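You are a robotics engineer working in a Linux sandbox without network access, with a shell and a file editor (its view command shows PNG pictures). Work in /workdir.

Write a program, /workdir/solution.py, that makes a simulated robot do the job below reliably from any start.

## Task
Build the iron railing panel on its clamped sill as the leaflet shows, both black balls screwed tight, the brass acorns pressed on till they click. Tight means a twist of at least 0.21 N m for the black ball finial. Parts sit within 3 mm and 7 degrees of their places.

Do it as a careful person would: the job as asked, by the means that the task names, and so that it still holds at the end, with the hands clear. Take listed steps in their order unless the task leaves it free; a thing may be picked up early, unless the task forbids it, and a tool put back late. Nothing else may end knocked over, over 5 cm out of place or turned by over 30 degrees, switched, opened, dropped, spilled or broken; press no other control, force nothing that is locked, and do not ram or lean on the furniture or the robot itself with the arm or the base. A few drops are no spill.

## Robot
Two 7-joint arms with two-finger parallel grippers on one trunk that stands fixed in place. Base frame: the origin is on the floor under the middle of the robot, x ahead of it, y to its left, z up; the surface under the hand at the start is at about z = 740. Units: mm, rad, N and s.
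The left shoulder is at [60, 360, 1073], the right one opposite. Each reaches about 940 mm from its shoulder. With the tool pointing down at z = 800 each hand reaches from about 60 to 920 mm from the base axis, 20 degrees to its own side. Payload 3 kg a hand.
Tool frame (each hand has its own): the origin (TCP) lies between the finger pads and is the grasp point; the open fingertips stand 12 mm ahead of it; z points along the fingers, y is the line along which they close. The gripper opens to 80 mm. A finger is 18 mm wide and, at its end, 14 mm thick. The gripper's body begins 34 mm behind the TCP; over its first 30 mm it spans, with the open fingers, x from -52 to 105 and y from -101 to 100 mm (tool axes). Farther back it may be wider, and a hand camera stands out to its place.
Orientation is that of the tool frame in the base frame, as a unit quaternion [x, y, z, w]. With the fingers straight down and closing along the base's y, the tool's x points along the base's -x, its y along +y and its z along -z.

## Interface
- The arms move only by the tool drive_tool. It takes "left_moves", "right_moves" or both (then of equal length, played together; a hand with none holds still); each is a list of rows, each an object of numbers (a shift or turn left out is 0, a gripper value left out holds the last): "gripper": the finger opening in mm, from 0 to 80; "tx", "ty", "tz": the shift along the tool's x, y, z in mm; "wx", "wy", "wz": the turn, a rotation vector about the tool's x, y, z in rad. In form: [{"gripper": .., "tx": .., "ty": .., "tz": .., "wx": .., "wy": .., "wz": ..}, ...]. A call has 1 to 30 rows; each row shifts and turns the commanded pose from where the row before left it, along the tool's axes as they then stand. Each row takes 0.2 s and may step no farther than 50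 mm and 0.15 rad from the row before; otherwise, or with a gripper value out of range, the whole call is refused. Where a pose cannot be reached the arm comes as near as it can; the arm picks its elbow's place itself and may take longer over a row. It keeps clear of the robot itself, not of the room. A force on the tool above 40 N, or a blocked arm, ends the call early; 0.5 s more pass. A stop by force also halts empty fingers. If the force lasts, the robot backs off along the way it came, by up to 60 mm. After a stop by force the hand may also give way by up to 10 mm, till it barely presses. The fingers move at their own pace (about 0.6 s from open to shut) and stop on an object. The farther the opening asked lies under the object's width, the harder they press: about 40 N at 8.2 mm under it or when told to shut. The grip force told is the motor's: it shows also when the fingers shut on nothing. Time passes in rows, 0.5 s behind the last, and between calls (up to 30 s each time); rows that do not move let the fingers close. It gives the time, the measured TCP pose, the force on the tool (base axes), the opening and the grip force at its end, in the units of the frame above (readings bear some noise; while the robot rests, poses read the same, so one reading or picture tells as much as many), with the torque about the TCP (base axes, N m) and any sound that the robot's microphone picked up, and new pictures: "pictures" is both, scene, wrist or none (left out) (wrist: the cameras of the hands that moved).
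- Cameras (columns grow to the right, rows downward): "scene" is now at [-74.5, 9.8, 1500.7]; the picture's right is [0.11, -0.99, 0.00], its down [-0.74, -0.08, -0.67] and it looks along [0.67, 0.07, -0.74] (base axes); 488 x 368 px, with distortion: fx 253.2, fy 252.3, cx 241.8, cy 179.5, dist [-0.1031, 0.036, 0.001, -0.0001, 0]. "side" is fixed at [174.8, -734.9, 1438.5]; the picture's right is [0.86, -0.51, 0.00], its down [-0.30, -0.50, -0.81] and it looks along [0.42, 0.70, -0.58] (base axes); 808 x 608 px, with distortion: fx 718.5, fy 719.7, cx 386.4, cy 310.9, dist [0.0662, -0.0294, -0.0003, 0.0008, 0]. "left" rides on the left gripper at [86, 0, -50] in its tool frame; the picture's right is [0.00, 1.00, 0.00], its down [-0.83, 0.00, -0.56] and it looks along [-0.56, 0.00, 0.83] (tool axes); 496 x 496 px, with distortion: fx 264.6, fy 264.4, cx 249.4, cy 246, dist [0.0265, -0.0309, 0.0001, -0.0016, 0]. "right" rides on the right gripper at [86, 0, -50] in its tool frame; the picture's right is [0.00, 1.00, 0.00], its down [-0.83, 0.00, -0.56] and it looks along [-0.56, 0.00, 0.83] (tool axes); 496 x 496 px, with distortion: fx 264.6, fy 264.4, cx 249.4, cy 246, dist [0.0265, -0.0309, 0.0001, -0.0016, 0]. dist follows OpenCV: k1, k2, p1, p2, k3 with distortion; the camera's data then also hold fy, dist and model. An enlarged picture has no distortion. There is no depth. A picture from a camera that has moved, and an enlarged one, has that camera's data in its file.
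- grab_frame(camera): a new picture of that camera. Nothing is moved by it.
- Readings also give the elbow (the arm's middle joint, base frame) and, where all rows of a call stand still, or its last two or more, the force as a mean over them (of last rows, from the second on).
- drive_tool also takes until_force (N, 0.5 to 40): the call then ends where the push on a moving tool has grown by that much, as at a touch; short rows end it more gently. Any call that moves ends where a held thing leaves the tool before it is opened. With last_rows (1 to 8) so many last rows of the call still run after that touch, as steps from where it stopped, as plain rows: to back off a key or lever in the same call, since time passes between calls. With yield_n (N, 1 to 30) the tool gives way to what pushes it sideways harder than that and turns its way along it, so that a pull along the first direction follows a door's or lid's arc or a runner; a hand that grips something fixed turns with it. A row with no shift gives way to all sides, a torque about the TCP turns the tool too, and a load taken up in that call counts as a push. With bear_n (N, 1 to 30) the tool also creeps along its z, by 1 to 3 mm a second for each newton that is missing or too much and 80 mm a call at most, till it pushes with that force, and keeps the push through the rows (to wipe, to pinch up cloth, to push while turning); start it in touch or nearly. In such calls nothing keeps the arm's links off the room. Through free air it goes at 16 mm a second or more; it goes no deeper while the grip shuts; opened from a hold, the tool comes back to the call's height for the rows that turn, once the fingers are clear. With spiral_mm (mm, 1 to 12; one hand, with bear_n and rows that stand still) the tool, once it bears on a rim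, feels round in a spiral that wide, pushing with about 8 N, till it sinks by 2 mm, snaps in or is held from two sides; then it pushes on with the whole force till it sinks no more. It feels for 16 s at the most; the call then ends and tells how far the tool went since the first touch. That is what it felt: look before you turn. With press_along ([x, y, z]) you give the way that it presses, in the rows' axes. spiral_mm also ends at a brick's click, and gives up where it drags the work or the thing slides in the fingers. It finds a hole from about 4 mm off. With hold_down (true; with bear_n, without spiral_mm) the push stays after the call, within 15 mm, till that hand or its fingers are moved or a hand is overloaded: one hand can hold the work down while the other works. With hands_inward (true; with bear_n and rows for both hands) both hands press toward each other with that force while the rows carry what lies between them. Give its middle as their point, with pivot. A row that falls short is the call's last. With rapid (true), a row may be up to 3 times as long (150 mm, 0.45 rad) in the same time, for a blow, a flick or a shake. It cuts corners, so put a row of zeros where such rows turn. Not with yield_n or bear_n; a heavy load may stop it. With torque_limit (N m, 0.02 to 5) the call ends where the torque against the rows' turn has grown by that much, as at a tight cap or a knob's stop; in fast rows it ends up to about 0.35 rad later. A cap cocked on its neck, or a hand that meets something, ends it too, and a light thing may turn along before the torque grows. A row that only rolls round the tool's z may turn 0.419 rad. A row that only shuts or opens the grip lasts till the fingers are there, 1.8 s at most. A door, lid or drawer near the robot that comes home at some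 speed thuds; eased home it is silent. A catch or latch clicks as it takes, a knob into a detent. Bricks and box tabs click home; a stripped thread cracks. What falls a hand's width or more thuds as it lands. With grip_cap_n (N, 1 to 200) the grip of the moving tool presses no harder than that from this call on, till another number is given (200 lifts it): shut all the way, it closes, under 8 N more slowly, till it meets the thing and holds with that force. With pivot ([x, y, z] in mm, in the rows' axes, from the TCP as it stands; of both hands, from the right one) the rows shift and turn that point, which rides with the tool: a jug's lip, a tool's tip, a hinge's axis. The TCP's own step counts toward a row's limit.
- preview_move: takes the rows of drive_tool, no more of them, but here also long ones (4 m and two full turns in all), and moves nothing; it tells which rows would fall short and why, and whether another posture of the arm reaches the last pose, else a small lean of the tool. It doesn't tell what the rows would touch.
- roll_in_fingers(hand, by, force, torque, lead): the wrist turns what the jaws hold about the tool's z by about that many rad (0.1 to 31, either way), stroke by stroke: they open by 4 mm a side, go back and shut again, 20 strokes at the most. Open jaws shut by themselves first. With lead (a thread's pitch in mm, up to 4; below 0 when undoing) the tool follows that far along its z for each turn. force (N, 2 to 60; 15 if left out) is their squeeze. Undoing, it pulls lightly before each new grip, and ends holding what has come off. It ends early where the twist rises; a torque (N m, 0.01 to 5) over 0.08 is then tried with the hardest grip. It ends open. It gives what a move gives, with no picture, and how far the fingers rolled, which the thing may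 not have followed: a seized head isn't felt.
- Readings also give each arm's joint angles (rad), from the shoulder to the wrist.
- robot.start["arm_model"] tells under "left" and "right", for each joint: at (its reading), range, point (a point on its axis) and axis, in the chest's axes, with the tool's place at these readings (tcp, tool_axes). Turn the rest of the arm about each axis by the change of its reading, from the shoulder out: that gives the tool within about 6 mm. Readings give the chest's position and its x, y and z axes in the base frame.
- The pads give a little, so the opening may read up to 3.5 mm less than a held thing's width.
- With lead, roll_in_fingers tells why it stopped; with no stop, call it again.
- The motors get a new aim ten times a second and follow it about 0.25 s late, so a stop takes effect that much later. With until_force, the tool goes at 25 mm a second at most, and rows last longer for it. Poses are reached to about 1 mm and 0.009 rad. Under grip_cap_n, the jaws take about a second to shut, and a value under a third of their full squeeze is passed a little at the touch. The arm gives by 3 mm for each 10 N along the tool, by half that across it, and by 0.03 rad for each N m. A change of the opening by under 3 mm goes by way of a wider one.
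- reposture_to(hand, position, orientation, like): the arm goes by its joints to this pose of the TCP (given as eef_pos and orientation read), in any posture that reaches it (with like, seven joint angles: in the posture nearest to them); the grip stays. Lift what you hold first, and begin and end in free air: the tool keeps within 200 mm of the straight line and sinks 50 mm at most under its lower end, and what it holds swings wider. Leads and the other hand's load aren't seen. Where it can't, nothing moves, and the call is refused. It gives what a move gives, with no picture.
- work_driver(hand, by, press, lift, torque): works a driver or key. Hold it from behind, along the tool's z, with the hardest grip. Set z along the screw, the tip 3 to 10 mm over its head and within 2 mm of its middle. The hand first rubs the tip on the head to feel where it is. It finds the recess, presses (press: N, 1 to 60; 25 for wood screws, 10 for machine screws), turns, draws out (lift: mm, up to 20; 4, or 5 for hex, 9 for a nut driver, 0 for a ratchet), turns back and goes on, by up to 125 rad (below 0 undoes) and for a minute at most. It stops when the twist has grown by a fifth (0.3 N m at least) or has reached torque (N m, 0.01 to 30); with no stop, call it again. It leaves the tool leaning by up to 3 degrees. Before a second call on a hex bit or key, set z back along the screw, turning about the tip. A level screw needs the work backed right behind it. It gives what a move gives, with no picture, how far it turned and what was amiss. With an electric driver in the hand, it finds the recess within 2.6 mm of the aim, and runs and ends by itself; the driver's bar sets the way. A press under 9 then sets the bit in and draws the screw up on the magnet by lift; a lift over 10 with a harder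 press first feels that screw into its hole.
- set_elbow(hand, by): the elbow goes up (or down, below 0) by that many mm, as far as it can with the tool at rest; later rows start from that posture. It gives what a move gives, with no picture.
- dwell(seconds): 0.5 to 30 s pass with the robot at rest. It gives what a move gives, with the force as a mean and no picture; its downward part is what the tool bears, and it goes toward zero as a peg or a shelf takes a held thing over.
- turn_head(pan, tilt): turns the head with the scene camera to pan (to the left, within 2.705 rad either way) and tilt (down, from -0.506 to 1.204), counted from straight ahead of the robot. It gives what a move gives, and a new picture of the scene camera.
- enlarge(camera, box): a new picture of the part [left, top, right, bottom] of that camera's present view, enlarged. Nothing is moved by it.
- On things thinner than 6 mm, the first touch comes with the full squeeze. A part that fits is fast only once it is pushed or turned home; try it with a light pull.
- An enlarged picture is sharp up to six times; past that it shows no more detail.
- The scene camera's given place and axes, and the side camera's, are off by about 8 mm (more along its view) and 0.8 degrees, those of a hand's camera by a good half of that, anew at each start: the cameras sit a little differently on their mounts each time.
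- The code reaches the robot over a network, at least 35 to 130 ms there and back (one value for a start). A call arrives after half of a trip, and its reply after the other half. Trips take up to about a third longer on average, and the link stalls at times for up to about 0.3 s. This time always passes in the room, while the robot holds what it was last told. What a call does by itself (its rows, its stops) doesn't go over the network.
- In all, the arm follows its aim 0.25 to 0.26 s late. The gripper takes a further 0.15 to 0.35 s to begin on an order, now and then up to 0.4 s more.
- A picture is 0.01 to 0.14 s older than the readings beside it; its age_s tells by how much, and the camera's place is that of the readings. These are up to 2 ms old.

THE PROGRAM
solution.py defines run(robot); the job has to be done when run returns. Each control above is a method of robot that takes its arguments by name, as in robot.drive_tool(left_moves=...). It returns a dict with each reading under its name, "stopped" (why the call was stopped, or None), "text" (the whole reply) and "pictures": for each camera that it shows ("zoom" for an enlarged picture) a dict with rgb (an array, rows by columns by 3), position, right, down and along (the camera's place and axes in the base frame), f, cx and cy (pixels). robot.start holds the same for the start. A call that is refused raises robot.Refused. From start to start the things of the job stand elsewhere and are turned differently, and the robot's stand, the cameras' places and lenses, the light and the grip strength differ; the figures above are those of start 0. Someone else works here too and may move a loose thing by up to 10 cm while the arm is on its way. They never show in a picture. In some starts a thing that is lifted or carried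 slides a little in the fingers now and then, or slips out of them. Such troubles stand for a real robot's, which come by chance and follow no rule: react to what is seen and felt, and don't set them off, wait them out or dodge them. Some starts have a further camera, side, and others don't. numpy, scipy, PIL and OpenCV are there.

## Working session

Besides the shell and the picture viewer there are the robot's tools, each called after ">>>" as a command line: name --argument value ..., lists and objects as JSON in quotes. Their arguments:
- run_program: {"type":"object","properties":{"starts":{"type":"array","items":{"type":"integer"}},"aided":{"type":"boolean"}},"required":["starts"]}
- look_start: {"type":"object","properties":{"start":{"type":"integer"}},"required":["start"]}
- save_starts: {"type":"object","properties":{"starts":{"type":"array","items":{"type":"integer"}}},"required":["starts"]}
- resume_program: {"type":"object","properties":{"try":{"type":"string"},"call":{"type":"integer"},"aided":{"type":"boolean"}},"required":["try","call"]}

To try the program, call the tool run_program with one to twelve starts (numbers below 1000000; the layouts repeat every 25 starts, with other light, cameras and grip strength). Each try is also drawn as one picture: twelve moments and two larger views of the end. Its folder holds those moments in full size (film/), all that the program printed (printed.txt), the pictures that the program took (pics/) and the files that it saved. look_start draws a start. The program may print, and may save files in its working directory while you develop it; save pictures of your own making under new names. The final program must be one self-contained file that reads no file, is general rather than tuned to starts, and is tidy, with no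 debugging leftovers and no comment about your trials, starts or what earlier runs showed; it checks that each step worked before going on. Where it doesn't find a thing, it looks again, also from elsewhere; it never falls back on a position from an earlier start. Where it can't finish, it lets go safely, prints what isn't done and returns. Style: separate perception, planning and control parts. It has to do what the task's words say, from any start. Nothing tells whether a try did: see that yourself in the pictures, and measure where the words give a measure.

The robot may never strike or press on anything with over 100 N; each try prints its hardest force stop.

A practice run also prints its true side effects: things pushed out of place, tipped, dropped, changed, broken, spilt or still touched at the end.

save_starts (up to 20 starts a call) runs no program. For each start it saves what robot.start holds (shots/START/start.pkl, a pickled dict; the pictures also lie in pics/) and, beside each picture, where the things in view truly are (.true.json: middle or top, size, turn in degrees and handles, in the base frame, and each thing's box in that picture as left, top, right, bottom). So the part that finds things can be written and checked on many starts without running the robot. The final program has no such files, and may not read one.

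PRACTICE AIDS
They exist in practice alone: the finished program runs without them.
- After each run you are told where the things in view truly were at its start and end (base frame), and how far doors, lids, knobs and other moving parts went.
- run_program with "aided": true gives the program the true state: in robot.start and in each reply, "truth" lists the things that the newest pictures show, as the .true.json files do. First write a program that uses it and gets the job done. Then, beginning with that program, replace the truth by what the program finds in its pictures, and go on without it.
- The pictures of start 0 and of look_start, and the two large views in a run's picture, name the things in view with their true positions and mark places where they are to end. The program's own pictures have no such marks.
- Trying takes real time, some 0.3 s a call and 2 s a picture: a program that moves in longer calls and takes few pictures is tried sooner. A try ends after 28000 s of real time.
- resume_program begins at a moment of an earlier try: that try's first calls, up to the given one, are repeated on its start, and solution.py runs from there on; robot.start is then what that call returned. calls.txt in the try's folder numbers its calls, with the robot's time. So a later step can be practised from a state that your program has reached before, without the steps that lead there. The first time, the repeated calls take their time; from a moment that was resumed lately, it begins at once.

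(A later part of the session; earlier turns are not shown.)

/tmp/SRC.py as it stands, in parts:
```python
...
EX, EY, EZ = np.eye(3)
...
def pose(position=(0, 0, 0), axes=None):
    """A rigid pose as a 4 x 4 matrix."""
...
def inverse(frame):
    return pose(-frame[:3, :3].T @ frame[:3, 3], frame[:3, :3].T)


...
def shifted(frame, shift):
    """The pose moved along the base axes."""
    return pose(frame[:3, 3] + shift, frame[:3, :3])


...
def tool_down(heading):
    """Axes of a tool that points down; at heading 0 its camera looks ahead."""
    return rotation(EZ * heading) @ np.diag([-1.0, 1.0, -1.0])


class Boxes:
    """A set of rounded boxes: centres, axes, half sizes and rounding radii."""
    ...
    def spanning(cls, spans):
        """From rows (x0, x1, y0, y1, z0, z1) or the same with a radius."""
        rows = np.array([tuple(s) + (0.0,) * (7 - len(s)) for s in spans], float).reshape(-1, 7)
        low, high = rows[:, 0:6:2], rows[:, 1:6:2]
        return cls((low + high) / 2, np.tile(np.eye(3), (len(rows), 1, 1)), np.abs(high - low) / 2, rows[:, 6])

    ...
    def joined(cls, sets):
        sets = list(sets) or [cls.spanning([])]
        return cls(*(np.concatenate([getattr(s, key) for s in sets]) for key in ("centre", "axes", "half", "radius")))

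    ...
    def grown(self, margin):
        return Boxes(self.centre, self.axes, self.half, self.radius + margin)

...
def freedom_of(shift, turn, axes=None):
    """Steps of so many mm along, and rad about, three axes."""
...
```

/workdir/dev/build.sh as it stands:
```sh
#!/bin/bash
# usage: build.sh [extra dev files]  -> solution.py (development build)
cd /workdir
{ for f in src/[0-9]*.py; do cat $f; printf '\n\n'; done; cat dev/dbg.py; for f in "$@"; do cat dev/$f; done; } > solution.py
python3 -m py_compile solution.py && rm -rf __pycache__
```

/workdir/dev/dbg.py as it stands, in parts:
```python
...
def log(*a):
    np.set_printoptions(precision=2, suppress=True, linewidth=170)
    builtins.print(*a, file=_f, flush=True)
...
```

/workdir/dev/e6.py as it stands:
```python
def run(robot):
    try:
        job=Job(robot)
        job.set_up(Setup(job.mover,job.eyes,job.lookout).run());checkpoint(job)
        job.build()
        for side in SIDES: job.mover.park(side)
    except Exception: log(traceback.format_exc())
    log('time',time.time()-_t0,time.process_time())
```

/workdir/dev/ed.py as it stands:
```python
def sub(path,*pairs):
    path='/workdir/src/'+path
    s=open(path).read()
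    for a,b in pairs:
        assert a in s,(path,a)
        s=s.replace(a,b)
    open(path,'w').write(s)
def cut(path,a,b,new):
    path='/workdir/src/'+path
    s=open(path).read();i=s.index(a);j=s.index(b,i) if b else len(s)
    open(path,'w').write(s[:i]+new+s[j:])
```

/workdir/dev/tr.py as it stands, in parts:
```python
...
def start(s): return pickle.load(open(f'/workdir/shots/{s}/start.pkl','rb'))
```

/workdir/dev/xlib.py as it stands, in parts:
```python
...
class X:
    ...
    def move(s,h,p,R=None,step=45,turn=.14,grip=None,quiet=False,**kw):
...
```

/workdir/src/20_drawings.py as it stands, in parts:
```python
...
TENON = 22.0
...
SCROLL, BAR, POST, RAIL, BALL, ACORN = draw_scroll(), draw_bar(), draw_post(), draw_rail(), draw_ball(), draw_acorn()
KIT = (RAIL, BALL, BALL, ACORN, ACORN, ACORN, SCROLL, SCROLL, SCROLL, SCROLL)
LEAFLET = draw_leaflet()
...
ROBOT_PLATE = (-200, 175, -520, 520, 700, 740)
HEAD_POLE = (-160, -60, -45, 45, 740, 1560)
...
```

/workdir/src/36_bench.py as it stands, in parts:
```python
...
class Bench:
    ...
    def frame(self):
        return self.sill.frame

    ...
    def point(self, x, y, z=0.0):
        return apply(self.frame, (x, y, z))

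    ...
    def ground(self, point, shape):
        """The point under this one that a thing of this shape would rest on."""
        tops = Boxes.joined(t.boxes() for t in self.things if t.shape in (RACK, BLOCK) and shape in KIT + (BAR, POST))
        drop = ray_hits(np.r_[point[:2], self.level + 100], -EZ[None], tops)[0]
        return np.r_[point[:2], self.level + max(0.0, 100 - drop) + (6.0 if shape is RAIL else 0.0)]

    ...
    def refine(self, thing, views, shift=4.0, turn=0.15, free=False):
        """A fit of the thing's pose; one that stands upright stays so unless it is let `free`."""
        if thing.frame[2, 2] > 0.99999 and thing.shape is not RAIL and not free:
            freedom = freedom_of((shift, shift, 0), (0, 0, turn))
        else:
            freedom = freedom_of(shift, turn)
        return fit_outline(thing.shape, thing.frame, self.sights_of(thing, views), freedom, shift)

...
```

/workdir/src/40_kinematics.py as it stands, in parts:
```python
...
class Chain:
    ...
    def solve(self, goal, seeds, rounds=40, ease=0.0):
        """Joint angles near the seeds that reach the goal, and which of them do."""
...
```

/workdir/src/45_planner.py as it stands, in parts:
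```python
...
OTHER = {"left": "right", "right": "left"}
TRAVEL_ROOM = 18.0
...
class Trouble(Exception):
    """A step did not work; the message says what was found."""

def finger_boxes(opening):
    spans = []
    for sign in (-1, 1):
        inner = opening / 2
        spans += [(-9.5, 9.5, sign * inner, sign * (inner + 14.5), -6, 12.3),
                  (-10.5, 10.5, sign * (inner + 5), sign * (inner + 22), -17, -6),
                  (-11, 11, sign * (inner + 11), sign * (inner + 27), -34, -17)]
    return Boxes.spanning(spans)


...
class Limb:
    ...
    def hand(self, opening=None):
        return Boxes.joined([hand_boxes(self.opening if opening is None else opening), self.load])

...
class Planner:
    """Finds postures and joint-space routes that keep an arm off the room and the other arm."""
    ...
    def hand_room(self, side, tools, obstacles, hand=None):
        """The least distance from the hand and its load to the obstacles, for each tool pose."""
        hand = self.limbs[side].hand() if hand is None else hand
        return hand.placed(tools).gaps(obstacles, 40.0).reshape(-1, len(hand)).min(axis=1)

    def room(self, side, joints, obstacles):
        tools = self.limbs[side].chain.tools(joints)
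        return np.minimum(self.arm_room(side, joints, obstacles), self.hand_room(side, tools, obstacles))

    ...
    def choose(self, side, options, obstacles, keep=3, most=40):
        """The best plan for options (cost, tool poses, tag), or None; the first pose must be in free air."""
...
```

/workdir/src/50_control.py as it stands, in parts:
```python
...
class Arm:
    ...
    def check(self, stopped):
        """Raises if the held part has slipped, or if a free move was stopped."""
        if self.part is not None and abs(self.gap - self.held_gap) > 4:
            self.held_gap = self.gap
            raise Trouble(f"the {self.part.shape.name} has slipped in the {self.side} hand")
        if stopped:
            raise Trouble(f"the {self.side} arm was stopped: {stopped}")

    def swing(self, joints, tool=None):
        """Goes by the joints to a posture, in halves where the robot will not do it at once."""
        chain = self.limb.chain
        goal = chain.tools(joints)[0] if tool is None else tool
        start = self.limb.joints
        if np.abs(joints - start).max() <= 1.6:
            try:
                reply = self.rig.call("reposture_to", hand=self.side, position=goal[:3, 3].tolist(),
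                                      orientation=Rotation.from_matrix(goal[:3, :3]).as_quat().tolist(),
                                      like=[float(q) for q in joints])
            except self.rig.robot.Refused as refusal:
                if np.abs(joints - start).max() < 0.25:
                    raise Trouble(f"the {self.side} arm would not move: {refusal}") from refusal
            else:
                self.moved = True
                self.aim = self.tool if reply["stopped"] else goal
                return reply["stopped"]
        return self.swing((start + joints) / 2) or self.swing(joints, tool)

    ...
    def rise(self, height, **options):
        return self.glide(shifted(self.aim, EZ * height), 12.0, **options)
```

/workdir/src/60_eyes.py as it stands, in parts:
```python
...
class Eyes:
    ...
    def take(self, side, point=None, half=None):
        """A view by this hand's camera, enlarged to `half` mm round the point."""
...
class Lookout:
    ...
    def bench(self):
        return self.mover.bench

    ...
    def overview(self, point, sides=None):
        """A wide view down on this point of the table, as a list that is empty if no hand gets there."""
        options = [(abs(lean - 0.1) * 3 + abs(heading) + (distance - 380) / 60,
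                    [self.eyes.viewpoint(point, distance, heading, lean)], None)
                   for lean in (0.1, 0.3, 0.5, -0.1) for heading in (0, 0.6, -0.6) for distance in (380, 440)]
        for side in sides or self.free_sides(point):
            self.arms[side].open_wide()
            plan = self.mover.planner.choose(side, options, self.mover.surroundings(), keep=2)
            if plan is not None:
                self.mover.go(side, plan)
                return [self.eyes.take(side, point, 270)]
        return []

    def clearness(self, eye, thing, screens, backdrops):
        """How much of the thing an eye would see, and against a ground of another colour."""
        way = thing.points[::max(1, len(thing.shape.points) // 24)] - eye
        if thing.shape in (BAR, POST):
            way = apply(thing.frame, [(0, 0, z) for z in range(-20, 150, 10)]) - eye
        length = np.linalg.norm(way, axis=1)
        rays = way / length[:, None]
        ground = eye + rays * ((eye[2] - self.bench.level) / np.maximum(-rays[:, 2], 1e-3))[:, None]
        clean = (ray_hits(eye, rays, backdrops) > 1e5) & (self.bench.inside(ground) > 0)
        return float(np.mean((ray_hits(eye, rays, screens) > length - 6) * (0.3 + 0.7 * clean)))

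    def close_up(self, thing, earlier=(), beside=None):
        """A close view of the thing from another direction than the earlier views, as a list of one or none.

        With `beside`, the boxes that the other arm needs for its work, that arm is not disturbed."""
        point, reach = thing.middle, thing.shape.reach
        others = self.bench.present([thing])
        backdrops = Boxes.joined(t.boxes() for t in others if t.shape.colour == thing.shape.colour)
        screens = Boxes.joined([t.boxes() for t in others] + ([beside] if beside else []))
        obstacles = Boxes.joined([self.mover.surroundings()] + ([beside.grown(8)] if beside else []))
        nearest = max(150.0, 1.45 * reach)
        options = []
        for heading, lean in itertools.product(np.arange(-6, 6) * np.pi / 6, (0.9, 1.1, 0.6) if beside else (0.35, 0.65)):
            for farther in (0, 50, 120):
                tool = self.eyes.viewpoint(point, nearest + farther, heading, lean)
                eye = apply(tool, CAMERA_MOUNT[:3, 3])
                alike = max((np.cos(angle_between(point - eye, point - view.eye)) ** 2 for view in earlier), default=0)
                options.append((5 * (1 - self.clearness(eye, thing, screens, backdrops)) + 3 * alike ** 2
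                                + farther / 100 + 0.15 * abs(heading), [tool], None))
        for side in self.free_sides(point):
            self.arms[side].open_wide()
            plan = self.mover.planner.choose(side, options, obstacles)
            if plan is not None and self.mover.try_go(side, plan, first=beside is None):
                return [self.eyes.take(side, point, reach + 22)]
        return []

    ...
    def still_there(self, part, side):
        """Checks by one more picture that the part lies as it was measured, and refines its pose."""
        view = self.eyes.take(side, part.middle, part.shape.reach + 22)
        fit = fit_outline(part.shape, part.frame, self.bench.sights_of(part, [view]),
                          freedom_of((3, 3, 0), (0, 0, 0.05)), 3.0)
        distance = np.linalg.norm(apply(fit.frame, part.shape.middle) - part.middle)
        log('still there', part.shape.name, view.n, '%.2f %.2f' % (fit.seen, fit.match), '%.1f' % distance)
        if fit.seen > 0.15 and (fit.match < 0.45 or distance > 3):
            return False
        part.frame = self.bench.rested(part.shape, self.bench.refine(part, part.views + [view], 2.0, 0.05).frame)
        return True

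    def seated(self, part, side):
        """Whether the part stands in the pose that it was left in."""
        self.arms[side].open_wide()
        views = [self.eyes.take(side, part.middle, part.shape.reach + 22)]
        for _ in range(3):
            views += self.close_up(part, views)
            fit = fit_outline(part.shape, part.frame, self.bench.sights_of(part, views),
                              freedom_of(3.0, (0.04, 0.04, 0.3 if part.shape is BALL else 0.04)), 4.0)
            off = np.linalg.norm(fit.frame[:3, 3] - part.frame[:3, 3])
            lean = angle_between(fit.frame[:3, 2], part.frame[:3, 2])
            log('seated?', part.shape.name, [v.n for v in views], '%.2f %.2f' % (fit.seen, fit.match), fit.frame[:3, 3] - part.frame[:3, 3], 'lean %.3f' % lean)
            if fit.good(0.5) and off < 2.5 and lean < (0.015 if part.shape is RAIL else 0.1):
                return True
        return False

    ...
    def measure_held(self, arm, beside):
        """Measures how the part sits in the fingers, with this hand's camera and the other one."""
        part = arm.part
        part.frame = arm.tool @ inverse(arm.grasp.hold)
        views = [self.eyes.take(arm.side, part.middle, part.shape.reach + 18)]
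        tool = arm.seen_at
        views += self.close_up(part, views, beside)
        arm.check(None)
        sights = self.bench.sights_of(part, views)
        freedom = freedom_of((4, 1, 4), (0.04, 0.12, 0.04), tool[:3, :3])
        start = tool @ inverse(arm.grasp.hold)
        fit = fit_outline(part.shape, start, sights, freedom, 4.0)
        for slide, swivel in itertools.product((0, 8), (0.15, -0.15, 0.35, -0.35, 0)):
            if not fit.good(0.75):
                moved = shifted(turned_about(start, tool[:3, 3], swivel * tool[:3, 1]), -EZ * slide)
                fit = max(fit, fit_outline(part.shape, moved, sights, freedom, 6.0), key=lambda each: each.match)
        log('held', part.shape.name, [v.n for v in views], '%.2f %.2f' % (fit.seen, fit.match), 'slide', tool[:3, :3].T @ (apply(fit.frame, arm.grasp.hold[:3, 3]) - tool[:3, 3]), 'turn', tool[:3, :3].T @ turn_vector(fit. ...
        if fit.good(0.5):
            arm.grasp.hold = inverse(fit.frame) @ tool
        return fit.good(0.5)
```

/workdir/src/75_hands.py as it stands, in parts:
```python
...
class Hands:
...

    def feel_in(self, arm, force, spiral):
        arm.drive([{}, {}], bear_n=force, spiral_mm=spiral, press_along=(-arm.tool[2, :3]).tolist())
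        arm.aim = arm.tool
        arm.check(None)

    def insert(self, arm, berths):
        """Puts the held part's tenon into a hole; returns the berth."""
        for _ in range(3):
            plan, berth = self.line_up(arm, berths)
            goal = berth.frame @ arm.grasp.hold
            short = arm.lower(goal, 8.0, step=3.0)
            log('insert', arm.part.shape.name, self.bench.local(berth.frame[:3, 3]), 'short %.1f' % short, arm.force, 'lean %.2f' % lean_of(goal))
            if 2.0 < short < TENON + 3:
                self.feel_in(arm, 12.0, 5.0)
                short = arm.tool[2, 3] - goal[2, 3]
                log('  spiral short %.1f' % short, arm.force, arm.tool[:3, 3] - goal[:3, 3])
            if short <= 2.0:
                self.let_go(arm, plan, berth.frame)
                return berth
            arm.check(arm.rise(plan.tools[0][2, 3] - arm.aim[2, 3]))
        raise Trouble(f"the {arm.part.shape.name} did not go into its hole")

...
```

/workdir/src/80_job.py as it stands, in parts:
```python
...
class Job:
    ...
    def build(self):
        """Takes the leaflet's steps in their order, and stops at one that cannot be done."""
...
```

```bash
cd /workdir; ls runs/010_start18 runs/010_start18/film; cat runs/010_start18/printed.txt | head -30; grep -v reposture runs/010_start18/trace.txt | sed -n 200,260p | cut -c1-330
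```

```text
runs/010_start18:
calls.txt
film
film.png
out.txt
pics
printed.txt
shots.pkl
solution.py
states.pkl
trace.txt

runs/010_start18/film:
00_0s.png
01_29s.png
02_91s.png
03_138s.png
04_196s.png
05_302s.png
06_417s.png
07_643s.png
08_753s.png
09_887s.png
10_1092s.png
11_1228s.png
Setback: the post cannot be put in as it is held.
Setback: the post did not go into its hole.
Setback: the post is no longer where it was.
Setback: the post is no longer where it was.
Setback: the post is no longer where it was.
Setback: the post is no longer where it was.
Setback: the post is no longer where it was.
Setback: the post is no longer where it was.
Setback: the post is no longer where it was.
334 611/0.6 538.7 dwell {'seconds': 0.5} []
335 612/1.1 None enlarge {'camera': 'left', 'box': [64, 62, 433, 431]} ['1.33 times; it has an f, cx and cy of its own']
338 617/0.7 544.3 dwell {'seconds': 0.5} []
339 618/1.6 None enlarge {'camera': 'left', 'box': [66, 63, 432, 429]} ['1.35 times; it has an f, cx and cy of its own']
343 624/0.8 551.3 dwell {'seconds': 0.5} []
344 625/1.1 None enlarge {'camera': 'left', 'box': [65, 63, 432, 430]} ['1.34 times; it has an f, cx and cy of its own']
346 628/0.7 554.7 dwell {'seconds': 0.5} []
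347 629/1.1 None enlarge {'camera': 'left', 'box': [107, 66, 389, 348]} ['1.76 times; it has an f, cx and cy of its own']
348 630/1.1 556.4 drive_tool {'left_moves': [{'gripper': 28.0}]} [[604.7, 455.1, 966.7], [-0.3, 0.4, -0.2], 28.4, 0.0]
349 631/0.6 557.2 drive_tool {'left_moves': [{'tx': -0.049, 'ty': -0.088, 'wz': -0.037}]} [[604.8, 455.0, 966.8], [-0.6, -0.3, -0.9], 28.4, 0.1]
350 634/2.7 560.8 drive_tool {'left_moves': 15, 'until_force': 5.0} [[605.1, 454.3, 894.6], [-0.6, 0.8, 0.6], 28.4, 0.1]
351 635/1.3 562.0 drive_tool {'left_moves': [{'gripper': 0.0}]} [[604.2, 454.3, 894.4], [0.0, 0.0, 0.2], 14.1, 36.0]
352 638/3.0 563.8 drive_tool {'left_moves': 6} [[604.6, 455.6, 967.2], [-0.3, -0.4, -2.1], 14.1, 35.6]
354 643/1.1 567.6 dwell {'seconds': 0.5} []
355 645/1.3 None enlarge {'camera': 'left', 'box': [58, 72, 440, 454]} ['1.28 times; it has an f, cx and cy of its own']
357 647/0.9 570.1 dwell {'seconds': 0.5} []
358 648/1.1 None enlarge {'camera': 'right', 'box': [137, 131, 358, 352]} ['2.25 times; it has an f, cx and cy of its own']
359 650/1.9 571.9 drive_tool {'left_moves': [{'tx': -0.572, 'ty': 0.33, 'tz': -0.29, 'wx': -0.001, 'wy': 0.002, 'wz': -0.027}]} [[565.5, 119.3, 1015.3], [0.0, 0.2, -2.9], 14.1, 36.2]
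360 659/9.0 578.5 drive_tool {'left_moves': 30, 'until_force': 8.0} [[566.2, 118.9, 924.9], [-0.3, -0.4, -2.3], 14.1, 36.8]
361 663/4.2 581.5 drive_tool {'left_moves': 11, 'until_force': 8.0} ["stopped in row 11 (left hand): the force on the tool changed by as much as was asked; the commanded pose now lies on the row's line, as far along as the tool got", [565.4, 118.5, 895.6], [0.2, 0.8, -3.2], 14.1, 36.0]
362 664/1.3 582.7 drive_tool {'left_moves': [{'gripper': 28.0}]} [[565.5, 118.4, 895.7], [0.0, 0.2, 0.7], 27.8, 0.1]
363 666/1.8 585.3 drive_tool {'left_moves': 10} [[565.2, 118.5, 1014.8], [0.5, -0.2, -0.3], 27.8, 0.0]
364 667/1.0 586.9 drive_tool {'left_moves': [{'gripper': 80.0}]} [[565.2, 118.5, 1015.0], [0.5, 0.1, -0.5], 79.9, 0.1]
365 668/0.7 588.0 dwell {'seconds': 0.5} []
366 669/1.2 None enlarge {'camera': 'left', 'box': [129, 64, 366, 301]} ['2.10 times; it has an f, cx and cy of its own']
370 673/0.8 594.9 dwell {'seconds': 0.5} []
371 674/1.1 None enlarge {'camera': 'left', 'box': [108, 106, 388, 386]} ['1.78 times; it has an f, cx and cy of its own']
374 678/0.6 600.7 dwell {'seconds': 0.5} []
375 679/1.1 None enlarge {'camera': 'left', 'box': [65, 63, 433, 431]} ['1.34 times; it has an f, cx and cy of its own']
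378 684/0.8 606.5 dwell {'seconds': 0.5} []
379 685/1.0 None enlarge {'camera': 'left', 'box': [65, 62, 433, 430]} ['1.34 times; it has an f, cx and cy of its own']
381 688/0.9 609.9 dwell {'seconds': 0.5} []
382 690/1.4 None enlarge {'camera': 'left', 'box': [108, 67, 389, 348]} ['1.77 times; it has an f, cx and cy of its own']
383 691/0.9 611.6 drive_tool {'left_moves': [{'gripper': 28.0}]} [[604.4, 514.7, 967.0], [0.2, -0.9, -0.7], 28.2, 0.0]
384 691/0.6 612.4 drive_tool {'left_moves': [{'tx': -0.026, 'ty': -0.029, 'wz': 0.0}]} [[604.4, 514.7, 967.0], [-0.3, 0.0, 0.6], 28.2, 0.0]
385 694/2.2 616.0 drive_tool {'left_moves': 15, 'until_force': 5.0} [[604.5, 514.7, 895.8], [0.6, -0.1, 0.5], 28.2, 0.1]
386 695/0.9 617.2 drive_tool {'left_moves': [{'gripper': 0.0}]} [[604.5, 514.7, 895.3], [0.7, 0.3, -0.2], 13.9, 35.3]
387 697/2.7 618.9 drive_tool {'left_moves': 6} [[604.8, 513.9, 966.7], [-0.3, 0.8, -3.0], 13.9, 36.3]
389 702/1.1 622.7 dwell {'seconds': 0.5} []
390 703/1.1 None enlarge {'camera': 'left', 'box': [59, 74, 438, 453]} ['1.30 times; it has an f, cx and cy of its own']
392 708/1.1 626.0 dwell {'seconds': 0.5} []
393 709/1.0 None enlarge {'camera': 'right', 'box': [137, 132, 358, 353]} ['2.25 times; it has an f, cx and cy of its own']
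394 711/1.9 627.8 drive_tool {'left_moves': [{'tx': -1.346, 'ty': 0.356, 'tz': -0.432, 'wx': -0.002, 'wy': 0.004, 'wz': -0.026}]} [[565.0, 192.7, 1015.5], [-0.4, 0.1, -2.3], 13.9, 36.1]
395 721/9.6 634.9 drive_tool {'left_moves': 30, 'until_force': 8.0} [[565.4, 193.8, 926.3], [-1.2, 0.1, -1.8], 13.9, 35.7]
396 724/3.5 638.0 drive_tool {'left_moves': 11, 'until_force': 8.0} ["stopped in row 11 (left hand): the force on the tool changed by as much as was asked; the commanded pose now lies on the row's line, as far along as the tool got", [564.9, 193.7, 896.3], [-0.4, 0.5, -0.8], 13.9, 36.4]
397 725/1.2 639.1 drive_tool {'left_moves': [{'gripper': 28.0}]} [[564.9, 193.7, 896.3], [0.8, 0.0, -1.0], 28.1, 0.1]
398 727/2.1 641.7 drive_tool {'left_moves': 10} [[564.8, 194.0, 1014.6], [0.3, 0.3, -0.5], 28.1, 0.1]
399 728/1.0 643.1 drive_tool {'left_moves': [{'gripper': 80.0}]} [[564.8, 194.0, 1014.9], [0.0, 0.2, 0.1], 79.7, 0.1]
400 730/1.3 644.2 dwell {'seconds': 0.5} []
401 731/1.1 None enlarge {'camera': 'left', 'box': [130, 67, 366, 303]} ['2.10 times; it has an f, cx and cy of its own']
404 735/0.6 651.1 dwell {'seconds': 0.5} []
405 736/1.0 None enlarge {'camera': 'left', 'box': [109, 106, 388, 385]} ['1.78 times; it has an f, cx and cy of its own']
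408 740/0.6 655.7 dwell {'seconds': 0.5} []
409 741/1.1 None enlarge {'camera': 'left', 'box': [67, 64, 430, 427]} ['1.36 times; it has an f, cx and cy of its own']
413 745/0.7 662.0 dwell {'seconds': 0.5} []
414 747/1.3 None enlarge {'camera': 'left', 'box': [68, 65, 431, 428]} ['1.36 times; it has an f, cx and cy of its own']
421 755/0.7 672.9 dwell {'seconds': 0.5} []
422 757/1.2 None enlarge {'camera': 'left', 'box': [66, 64, 429, 427]} ['1.36 times; it has an f, cx and cy of its own']
424 759/0.9 676.2 dwell {'seconds': 0.5} []
425 761/1.2 None enlarge {'camera': 'left', 'box': [103, 67, 395, 359]} ['1.70 times; it has an f, cx and cy of its own']
426 762/1.2 678.2 drive_tool {'left_moves': [{'gripper': 30.0}]} [[505.2, 424.8, 955.3], [-1.1, 0.6, 0.2], 29.9, 0.0]
```

```bash
cd /workdir; python3 - <<'E'
import sys; sys.path.insert(0,'dev')
from ed import *
sub('20_drawings.py',("KIT = (RAIL,","UPRIGHTS = (BAR, POST)\nKIT = (RAIL,"))
for f in ('36_bench.py','47_grasps.py','60_eyes.py','80_job.py'):
    s=open('/workdir/src/'+f).read().replace('in (BAR, POST)','in UPRIGHTS').replace('KIT + (BAR, POST)','KIT + UPRIGHTS');open('/workdir/src/'+f,'w').write(s)
sub('36_bench.py',("freedom = freedom_of((shift, shift, 0), (0, 0, turn))","freedom = freedom_of((shift, shift, 0), (0, 0, 0 if thing.shape in UPRIGHTS else turn))"))
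sub('60_eyes.py',("freedom_of((3, 3, 0), (0, 0, 0.05)), 3.0)","freedom_of((3, 3, 0), (0, 0, 0 if part.shape in UPRIGHTS else 0.05)), 3.0)"),
("freedom_of(3.0, (0.04, 0.04, 0.3 if part.shape is BALL else 0.04)), 4.0)","freedom_of(3.0, (0.04, 0.04, spin)), 4.0)"),
("        views = [self.eyes.take(side, part.middle, part.shape.reach + 22)]\n        for _ in range(3):",
 "        views = [self.eyes.take(side, part.middle, part.shape.reach + 22)]\n        spin = {\"ball\": 0.3, \"scroll\": 0.04, \"rail\": 0.01}.get(part.shape.name, 0.0)\n        for _ in range(3):"),
('''        start = tool @ inverse(arm.grasp.hold)
''','''        start = tool @ inverse(arm.grasp.hold)
        if part.shape not in (SCROLL, RAIL):
            freedom[3:] -= np.outer(start[:3, 2], start[:3, 2] @ freedom[3:])
'''),
("itertools.product((0, 8), (0.15, -0.15, 0.35, -0.35, 0))","itertools.product((0, 8, 16), (0.15, -0.15, 0.35, -0.35, 0, 0.6, -0.6, 0.9, -0.9))"))
sub('45_planner.py',('''def finger_boxes(opening):''','''class Balked(Trouble):
    """The robot refused a move."""


def finger_boxes(opening):'''))
sub('50_control.py',('raise Trouble(f"the {self.side} arm would not move','raise Balked(f"the {self.side} arm would not move'))
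open('/workdir/src/55_mover.py','w').write('''ARMS_APART = 45.0
NEAR_PARKING = ((330, 345, 1130), (390, 345, 1130), (330, 290, 1130))
FAR_PARKING = ((230, 560, 1160), (230, 480, 1160), (230, 400, 1200))


class Mover:
    """Plans and makes the arms' free moves among the things on the bench."""

    def __init__(self, rig):
        self.rig, self.arms = rig, rig.arms
        self.planner = Planner({side: arm.limb for side, arm in rig.arms.items()})
        self.bench = None
        self.unseen = Boxes.spanning([(300, 1500, -1500, 1500, 0, 1000), ROBOT_PLATE, HEAD_POLE])

    def surroundings(self, skip=()):
        return Boxes.joined([self.unseen] + ([self.bench.obstacles(skip)] if self.bench else []))

    def obstacles(self, side, skip=()):
        return Boxes.joined([self.surroundings(skip), self.planner.body(OTHER[side]).grown(8)])

    def crowded(self, side, plan):
        """Whether the other arm stands where the plan takes this one."""
        ahead = [plan.joints]
        for tool in plan.tools[1:]:
            ahead.append(self.arms[side].limb.chain.solve(tool, ahead[-1])[0][0])
        return self.planner.room(side, np.array(ahead), self.planner.body(OTHER[side])).min() < ARMS_APART

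    def try_go(self, side, plan):
        """Travels to the plan's first pose if there is a way, with the other arm sent aside where need be."""
        if not self.crowded(side, plan) and self.travel(side, plan, 0):
            return True
        for spots in (NEAR_PARKING, FAR_PARKING):
            self.park(OTHER[side], spots)
            if not self.crowded(side, plan) and self.travel(side, plan):
                return True
        return False

    def go(self, side, plan):
        if not self.try_go(side, plan):
            raise Trouble(f"no free way for the {side} arm")

    def travel(self, side, plan, patience=300):
        """Goes to the plan's first pose if there is a free way; a held part stays over the table if it can."""
        arm, obstacles, route = self.arms[side], self.obstacles(side), None
        if arm.part is not None:
            route = self.planner.route(side, plan.joints, obstacles, min(patience, 60), self.bench.inside)
        if arm.part is None or patience:
            route = route or self.planner.route(side, plan.joints, obstacles, patience)
        try:
            for joints in route or ():
                arm.check(arm.swing(joints, plan.tools[0] if joints is route[-1] else None))
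        except Balked:
            return False
        return route is not None

    def back_off(self, side):
        """Rises till the hand and its load are in free air, if they are not."""
        arm = self.arms[side]
        obstacles = self.obstacles(side)
        tools = np.array([shifted(arm.tool, EZ * height) for height in range(0, 200, 10)])
        free = self.planner.hand_room(side, tools, obstacles, Boxes.joined([arm.limb.hand(), finger_boxes(80)])) > TRAVEL_ROOM
        if free.any() and not free[0]:
            arm.check(arm.rise(10.0 * free.argmax(), until_force=20.0))

    def park(self, side, spots=NEAR_PARKING):
        """Sends the arm to wait at one of the spots on its own side; tells whether it got there."""
        arm, outward = self.arms[side], 1 if side == "left" else -1
        places = np.array(spots, float) * (1, outward, 1)
        if arm.part is not None:
            places = [self.bench.point(-110, outward * aside, 340) for aside in (330, 250)]
        if min(np.linalg.norm(arm.tool[:3, 3] - place) for place in places) < 20:
            return True
        options = [(abs(heading) + rank, [pose(place, tool_down(heading))], None)
                   for rank, place in enumerate(places) for heading in (0, 0.8, -0.8)]
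        plan = self.planner.choose(side, options, self.obstacles(side))
        return plan is not None and self.travel(side, plan)
''')
sub('60_eyes.py',("if plan is not None and self.mover.try_go(side, plan, first=beside is None):","if plan is not None and (self.mover.travel(side, plan, 100) if beside else self.mover.try_go(side, plan)):"),
('''            if plan is not None:
                self.mover.go(side, plan)
                return [self.eyes.take(side, point, 270)]''','''            if plan is not None and self.mover.try_go(side, plan):
                return [self.eyes.take(side, point, 270)]'''))
sub('70_setup.py',('''            if plan is not None:
                self.mover.go(side, plan)
                shots''','''            if plan is not None and self.mover.try_go(side, plan):
                shots'''))
sub('75_hands.py',('''            if 2.0 < short < TENON + 3:
                self.feel_in(arm, 12.0, 5.0)
                short = arm.tool[2, 3] - goal[2, 3]
                log('  spiral short %.1f' % short, arm.force, arm.tool[:3, 3] - goal[:3, 3])
''',''),('''            if 2.0 < short < TENON + 3:
                self.feel_in(arm, 8.0, 3.0)
                short = arm.tool[2, 3] - goal[2, 3]
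                log('  spiral short %.1f' % short, arm.force, arm.torque, arm.tool[:3, 3] - goal[:3, 3])
''',''),("if short <= 2.0:","if short <= 2.5:"))
cut('75_hands.py','    def feel_in','    def insert','')
E
cat > dev/b2.py <<'E'
def body(job):
    for t in job.bench.things:
        if t.shape is POST: t.frame=pose(t.frame[:3,3])
    job.build()
E
python3 dev/res.py 10 18 405 b2.py; grep -n "\-\- call" runs/010_start1[12]/out.txt | head -40
```

```text
runs/010_start11/out.txt:22:-- call 55 t 69.5 real 90 cpu 20
runs/010_start11/out.txt:29:-- call 92 t 148.8 real 164 cpu 24
runs/010_start11/out.txt:35:-- call 110 t 178.7 real 196 cpu 32
runs/010_start11/out.txt:37:-- call 115 t 190.7 real 213 cpu 34
runs/010_start11/out.txt:38:-- call 115 t 190.7 real 219 cpu 40
runs/010_start11/out.txt:46:-- call 152 t 251.9 real 288 cpu 44
runs/010_start11/out.txt:54:-- call 198 t 323.1 real 366 cpu 50
runs/010_start11/out.txt:62:-- call 239 t 384.1 real 435 cpu 54
runs/010_start11/out.txt:71:-- call 287 t 454.0 real 519 cpu 57
runs/010_start11/out.txt:72:-- call 287 t 454.0 real 525 cpu 63
runs/010_start11/out.txt:80:-- call 325 t 520.2 real 594 cpu 66
runs/010_start11/out.txt:88:-- call 362 t 575.7 real 661 cpu 69
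runs/010_start11/out.txt:96:-- call 396 t 628.2 real 718 cpu 71
runs/010_start11/out.txt:97:-- call 396 t 628.2 real 718 cpu 71
runs/010_start11/out.txt:106:-- call 442 t 684.4 real 789 cpu 74
runs/010_start11/out.txt:108:-- call 448 t 692.1 real 802 cpu 75
runs/010_start11/out.txt:110:-- call 449 t 692.1 real 804 cpu 76
runs/010_start11/out.txt:112:-- call 450 t 692.1 real 805 cpu 77
runs/010_start11/out.txt:114:-- call 451 t 692.1 real 807 cpu 77
runs/010_start11/out.txt:116:-- call 452 t 692.1 real 808 cpu 78
runs/010_start11/out.txt:118:-- call 453 t 692.1 real 810 cpu 79
runs/010_start11/out.txt:120:-- call 454 t 692.1 real 811 cpu 79
runs/010_start11/out.txt:122:-- call 455 t 692.1 real 813 cpu 80
runs/010_start12/out.txt:22:-- call 57 t 69.2 real 92 cpu 17
runs/010_start12/out.txt:29:-- call 86 t 128.7 real 151 cpu 22
runs/010_start12/out.txt:36:-- call 126 t 207.0 real 233 cpu 36
runs/010_start12/out.txt:37:-- call 126 t 207.0 real 240 cpu 43
runs/010_start12/out.txt:45:-- call 161 t 266.5 real 304 cpu 47
runs/010_start12/out.txt:53:-- call 201 t 326.1 real 372 cpu 51
runs/010_start12/out.txt:60:-- call 232 t 375.4 real 429 cpu 53
runs/010_start12/out.txt:65:-- call 243 t 391.4 real 444 cpu 56
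runs/010_start12/out.txt:69:-- call 263 t 425.4 real 482 cpu 63
runs/010_start12/out.txt:77:-- call 302 t 485.6 real 548 cpu 67
runs/010_start12/out.txt:78:-- call 302 t 485.6 real 554 cpu 73
runs/010_start12/out.txt:86:-- call 339 t 550.4 real 625 cpu 75
runs/010_start12/out.txt:94:-- call 375 t 605.3 real 686 cpu 78
runs/010_start12/out.txt:102:-- call 409 t 658.4 real 743 cpu 80
runs/010_start12/out.txt:103:-- call 409 t 658.4 real 743 cpu 80
runs/010_start12/out.txt:108:-- call 423 t 676.5 real 761 cpu 81
runs/010_start12/out.txt:117:-- call 462 t 724.8 real 827 cpu 84grep: warning: stray \ before -
```

```bash
cd /workdir; dev/build.sh e6.py
```

```text
(no output)
```

>>> run_program --starts '[18,4,0,7]'

```text
start 18: the program ran to its end; ended at 9 s after 6 calls; force stops 0; side effects: none; picture: runs/012_start18/film.png
truly, at the start (base frame, mm): twisted bar middle [605.0, 515.0, 835.0], turned -90.0 degrees; twisted bar middle [605.0, 455.0, 835.0], turned -90.0 degrees; twisted bar middle [605.0, 395.0, 835.0], turned -90.0 degrees; plain end post middle [505.0, 485.0, 834.0], turned -90.0 degrees; plain end post middle [505.0, 425.0, 834.0], turned -90.0 degrees; heart scroll middle [666.0, 1.0, 748.0], turned 16.0 degrees; heart scroll middle [732.0, -175.0, 748.0], turned -53.0 degrees; heart scroll middle [709.0, -362.0, 748.0], turned -53.0 degrees; heart scroll middle [485.0, -335.0, 748.0], turned 56.0 degrees; punched top rail middle [476.0, 162.0, 744.0], turned -85.0 degrees; black ball finial middle [634.0, 207.0, 759.0], turned 137.0 degrees; black ball finial middle [705.0, 434.0, 759.0], turned -152.0 degrees; brass acorn finial middle [387.0, -365.0, 761.0], turned 133.0 degrees; brass acorn finial middle [413.0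, 93.0, 761.0], turned -171.0 degrees; brass acorn finial middle [475.0, -197.0, 761.0], turned -66.0 degrees
truly, at the end (base frame, mm): twisted bar middle [605.0, 515.0, 835.0], turned -90.0 degrees; twisted bar middle [605.0, 455.0, 835.0], turned -90.0 degrees; twisted bar middle [605.0, 395.0, 835.0], turned -90.0 degrees; plain end post middle [505.0, 485.0, 834.0], turned -90.0 degrees; plain end post middle [505.0, 425.0, 834.0], turned -90.0 degrees; heart scroll middle [666.0, 1.0, 748.0], turned 16.0 degrees; heart scroll middle [732.0, -175.0, 748.0], turned -53.0 degrees; heart scroll middle [709.0, -362.0, 748.0], turned -53.0 degrees; heart scroll middle [485.0, -335.0, 748.0], turned 56.0 degrees; punched top rail middle [476.0, 162.0, 744.0], turned -85.0 degrees; black ball finial middle [634.0, 207.0, 759.0], turned 137.0 degrees; black ball finial middle [705.0, 434.0, 759.0], turned -152.0 degrees; brass acorn finial middle [387.0, -365.0, 761.0], turned 133.0 degrees; brass acorn finial middle [413.0, 93.0, 761.0], turned -171.0 degrees; brass acorn finial middle [475.0, -197.0, 761.0], turned -66.0 degrees

start 4: the program ran to its end; ended at 10 s after 6 calls; force stops 0; side effects: none; picture: runs/012_start4/film.png
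truly, at the start (base frame, mm): twisted bar middle [605.0, 315.0, 835.0], turned -90.0 degrees; twisted bar middle [605.0, 255.0, 835.0], turned -90.0 degrees; twisted bar middle [605.0, 195.0, 835.0], turned -90.0 degrees; plain end post middle [505.0, 285.0, 834.0], turned -90.0 degrees; plain end post middle [505.0, 225.0, 834.0], turned -90.0 degrees; heart scroll middle [528.0, -223.0, 767.0], turned 68.0 degrees; heart scroll middle [471.0, -354.0, 748.0], turned -129.0 degrees; heart scroll middle [371.0, -271.0, 748.0], turned -177.0 degrees; heart scroll middle [683.0, -308.0, 748.0], turned 9.0 degrees; punched top rail middle [406.0, 2.0, 755.0], turned -94.0 degrees; black ball finial middle [645.0, 51.0, 759.0], turned -9.0 degrees; black ball finial middle [404.0, 333.0, 759.0], turned 57.0 degrees; brass acorn finial middle [517.0, -28.0, 761.0], turned -33.0 degrees; brass acorn finial middle [432.0, -517.0, 761.0], turned -34.0 degrees; brass acorn finial middle [473.0, -448.0, 761.0], turned -5.0 degrees; leaflet middle [862.0, -161.0, 873.0], turned -91.0 degrees
truly, at the end (base frame, mm): twisted bar middle [605.0, 315.0, 835.0], turned -90.0 degrees; twisted bar middle [605.0, 255.0, 835.0], turned -90.0 degrees; twisted bar middle [605.0, 195.0, 835.0], turned -90.0 degrees; plain end post middle [505.0, 285.0, 834.0], turned -90.0 degrees; plain end post middle [505.0, 225.0, 834.0], turned -90.0 degrees; heart scroll middle [528.0, -223.0, 767.0], turned 68.0 degrees; heart scroll middle [471.0, -354.0, 748.0], turned -129.0 degrees; heart scroll middle [371.0, -271.0, 748.0], turned -177.0 degrees; heart scroll middle [683.0, -308.0, 748.0], turned 9.0 degrees; punched top rail middle [406.0, 2.0, 755.0], turned -94.0 degrees; black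 ball finial middle [645.0, 51.0, 759.0], turned -9.0 degrees; black ball finial middle [404.0, 333.0, 759.0], turned 57.0 degrees; brass acorn finial middle [517.0, -28.0, 761.0], turned -33.0 degrees; brass acorn finial middle [432.0, -517.0, 761.0], turned -34.0 degrees; brass acorn finial middle [473.0, -448.0, 761.0], turned -5.0 degrees

start 0: the program ran to its end; ended at 9 s after 6 calls; force stops 0; side effects: none; picture: runs/012_start0/film.png
truly, at the start (base frame, mm): twisted bar middle [655.0, 465.0, 835.0], turned -90.0 degrees; twisted bar middle [655.0, 405.0, 835.0], turned -90.0 degrees; twisted bar middle [655.0, 345.0, 835.0], turned -90.0 degrees; plain end post middle [555.0, 435.0, 834.0], turned -90.0 degrees; plain end post middle [555.0, 375.0, 834.0], turned -90.0 degrees; heart scroll middle [853.0, -306.0, 748.0], turned -61.0 degrees; heart scroll middle [435.0, -194.0, 748.0], turned -52.0 degrees; heart scroll middle [558.0, -127.0, 752.0], turned -127.0 degrees; heart scroll middle [798.0, -180.0, 748.0], turned 91.0 degrees; punched top rail middle [500.0, 105.0, 751.0], turned -105.0 degrees; black ball finial middle [479.0, 543.0, 759.0], turned 129.0 degrees; black ball finial middle [737.0, 218.0, 759.0], turned 40.0 degrees; brass acorn finial middle [631.0, -409.0, 761.0], turned -78.0 degrees; brass acorn finial middle [667.0, -33.0, 761.0], turned -64.0 degrees; brass acorn finial middle [745.0, -95.0, 761.0], turned 165.0 degrees
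truly, at the end (base frame, mm): twisted bar middle [655.0, 465.0, 835.0], turned -90.0 degrees; twisted bar middle [655.0, 405.0, 835.0], turned -90.0 degrees; twisted bar middle [655.0, 345.0, 835.0], turned -90.0 degrees; plain end post middle [555.0, 435.0, 834.0], turned -90.0 degrees; plain end post middle [555.0, 375.0, 834.0], turned -90.0 degrees; heart scroll middle [853.0, -306.0, 748.0], turned -61.0 degrees; heart scroll middle [435.0, -194.0, 748.0], turned -52.0 degrees; heart scroll middle [558.0, -127.0, 752.0], turned -127.0 degrees; heart scroll middle [798.0, -180.0, 748.0], turned 91.0 degrees; punched top rail middle [500.0, 105.0, 751.0], turned -105.0 degrees; black ball finial middle [479.0, 543.0, 759.0], turned 129.0 degrees; black ball finial middle [737.0, 218.0, 759.0], turned 40.0 degrees; brass acorn finial middle [631.0, -409.0, 761.0], turned -78.0 degrees; brass acorn finial middle [667.0, -33.0, 761.0], turned -64.0 degrees; brass acorn finial middle [745.0, -95.0, 761.0], turned 165.0 degrees

start 7: the program ran to its end; ended at 8 s after 5 calls; force stops 0; side effects: none; picture: runs/012_start7/film.png
truly, at the start (base frame, mm): twisted bar middle [605.0, 365.0, 835.0], turned -90.0 degrees; twisted bar middle [605.0, 305.0, 835.0], turned -90.0 degrees; twisted bar middle [605.0, 245.0, 835.0], turned -90.0 degrees; plain end post middle [505.0, 335.0, 834.0], turned -90.0 degrees; plain end post middle [505.0, 275.0, 834.0], turned -90.0 degrees; heart scroll middle [551.0, -528.0, 748.0], turned -55.0 degrees; heart scroll middle [389.0, -412.0, 748.0], turned 131.0 degrees; heart scroll middle [699.0, -193.0, 748.0], turned -151.0 degrees; heart scroll middle [506.0, -129.0, 750.0], turned 141.0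 degrees; punched top rail middle [425.0, -30.0, 756.0], turned -90.0 degrees; black ball finial middle [660.0, 350.0, 759.0], turned -38.0 degrees; black ball finial middle [482.0, 134.0, 759.0], turned -38.0 degrees; brass acorn finial middle [615.0, -100.0, 761.0], turned 113.0 degrees; brass acorn finial middle [492.0, -27.0, 761.0], turned -125.0 degrees; brass acorn finial middle [731.0, -427.0, 761.0], turned -128.0 degrees
truly, at the end (base frame, mm): twisted bar middle [605.0, 365.0, 835.0], turned -90.0 degrees; twisted bar middle [605.0, 305.0, 835.0], turned -90.0 degrees; twisted bar middle [605.0, 245.0, 835.0], turned -90.0 degrees; plain end post middle [505.0, 335.0, 834.0], turned -90.0 degrees; plain end post middle [505.0, 275.0, 834.0], turned -90.0 degrees; heart scroll middle [551.0, -528.0, 748.0], turned -55.0 degrees; heart scroll middle [389.0, -412.0, 748.0], turned 131.0 degrees; heart scroll middle [699.0, -193.0, 748.0], turned -151.0 degrees; heart scroll middle [506.0, -129.0, 750.0], turned 141.0 degrees; punched top rail middle [425.0, -30.0, 756.0], turned -90.0 degrees; black ball finial middle [660.0, 350.0, 759.0], turned -38.0 degrees; black ball finial middle [482.0, 134.0, 759.0], turned -38.0 degrees; brass acorn finial middle [615.0, -100.0, 761.0], turned 113.0 degrees; brass acorn finial middle [492.0, -27.0, 761.0], turned -125.0 degrees; brass acorn finial middle [731.0, -427.0, 761.0], turned -128.0 degrees
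```

```bash
cd /workdir; cat runs/012_start0/out.txt; cat runs/012_start0/trace.txt | cut -c1-250
```

```text
leaflet [314.56 112.42   0.  ] -0.16 1.00 0.96
rack [-10.95 326.78   0.  ] 0.01 0.99 0.89
Traceback (most recent call last):
  File "solution.py", line 2555, in run
    job.set_up(Setup(job.mover,job.eyes,job.lookout).run());checkpoint(job)
               ~~~~~~~~~~~~~~~~~~~~~~~~~~~~~~~~~~~~~~~~~^^
  File "solution.py", line 2116, in run
    sills.append(self.calibrate_hand(side, bench))
                 ~~~~~~~~~~~~~~~~~~~^^^^^^^^^^^^^
  File "solution.py", line 2070, in calibrate_hand
    raise Trouble(f"the {side} hand cannot look at the sill")
<run_path>.Trouble: the right hand cannot look at the sill

time 10.463695287704468 2.117350887
1 1/0.8 0.8 drive_tool {'left_moves': [{'tz': -4.3}]} [[484.3, 254.1, 1069.5], [-0.2, -0.1, 1.1], 80.0, 0.1]
2 2/0.7 1.8 drive_tool {'right_moves': 2} [[517.9, -143.6, 1070.5], [-0.1, -0.2, -0.5], 80.1, 0.0]
3 3/1.2 3.7 reposture_to {'hand': 'left'} [[329.4, 345.2, 1129.9], [-0.9, 1.0, 0.0], 80.0, 0.0]
4 5/1.8 5.9 reposture_to {'hand': 'right'} [[329.8, -344.7, 1130.2], [-1.2, -0.1, -0.8], 80.1, 0.2]
5 6/1.6 None grab_frame {'camera': 'scene'} []
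6 10/2.4 9.1 reposture_to {'hand': 'left'} [[230.1, 560.2, 1160.3], [-0.2, -0.1, -1.0], 80.0, 0.1]
```

```bash
cd /workdir; sed -i 's/^ARMS_APART = 45.0/ARMS_APART = 38.0/' src/55_mover.py; dev/build.sh e6.py
```

```text
(no output)
```

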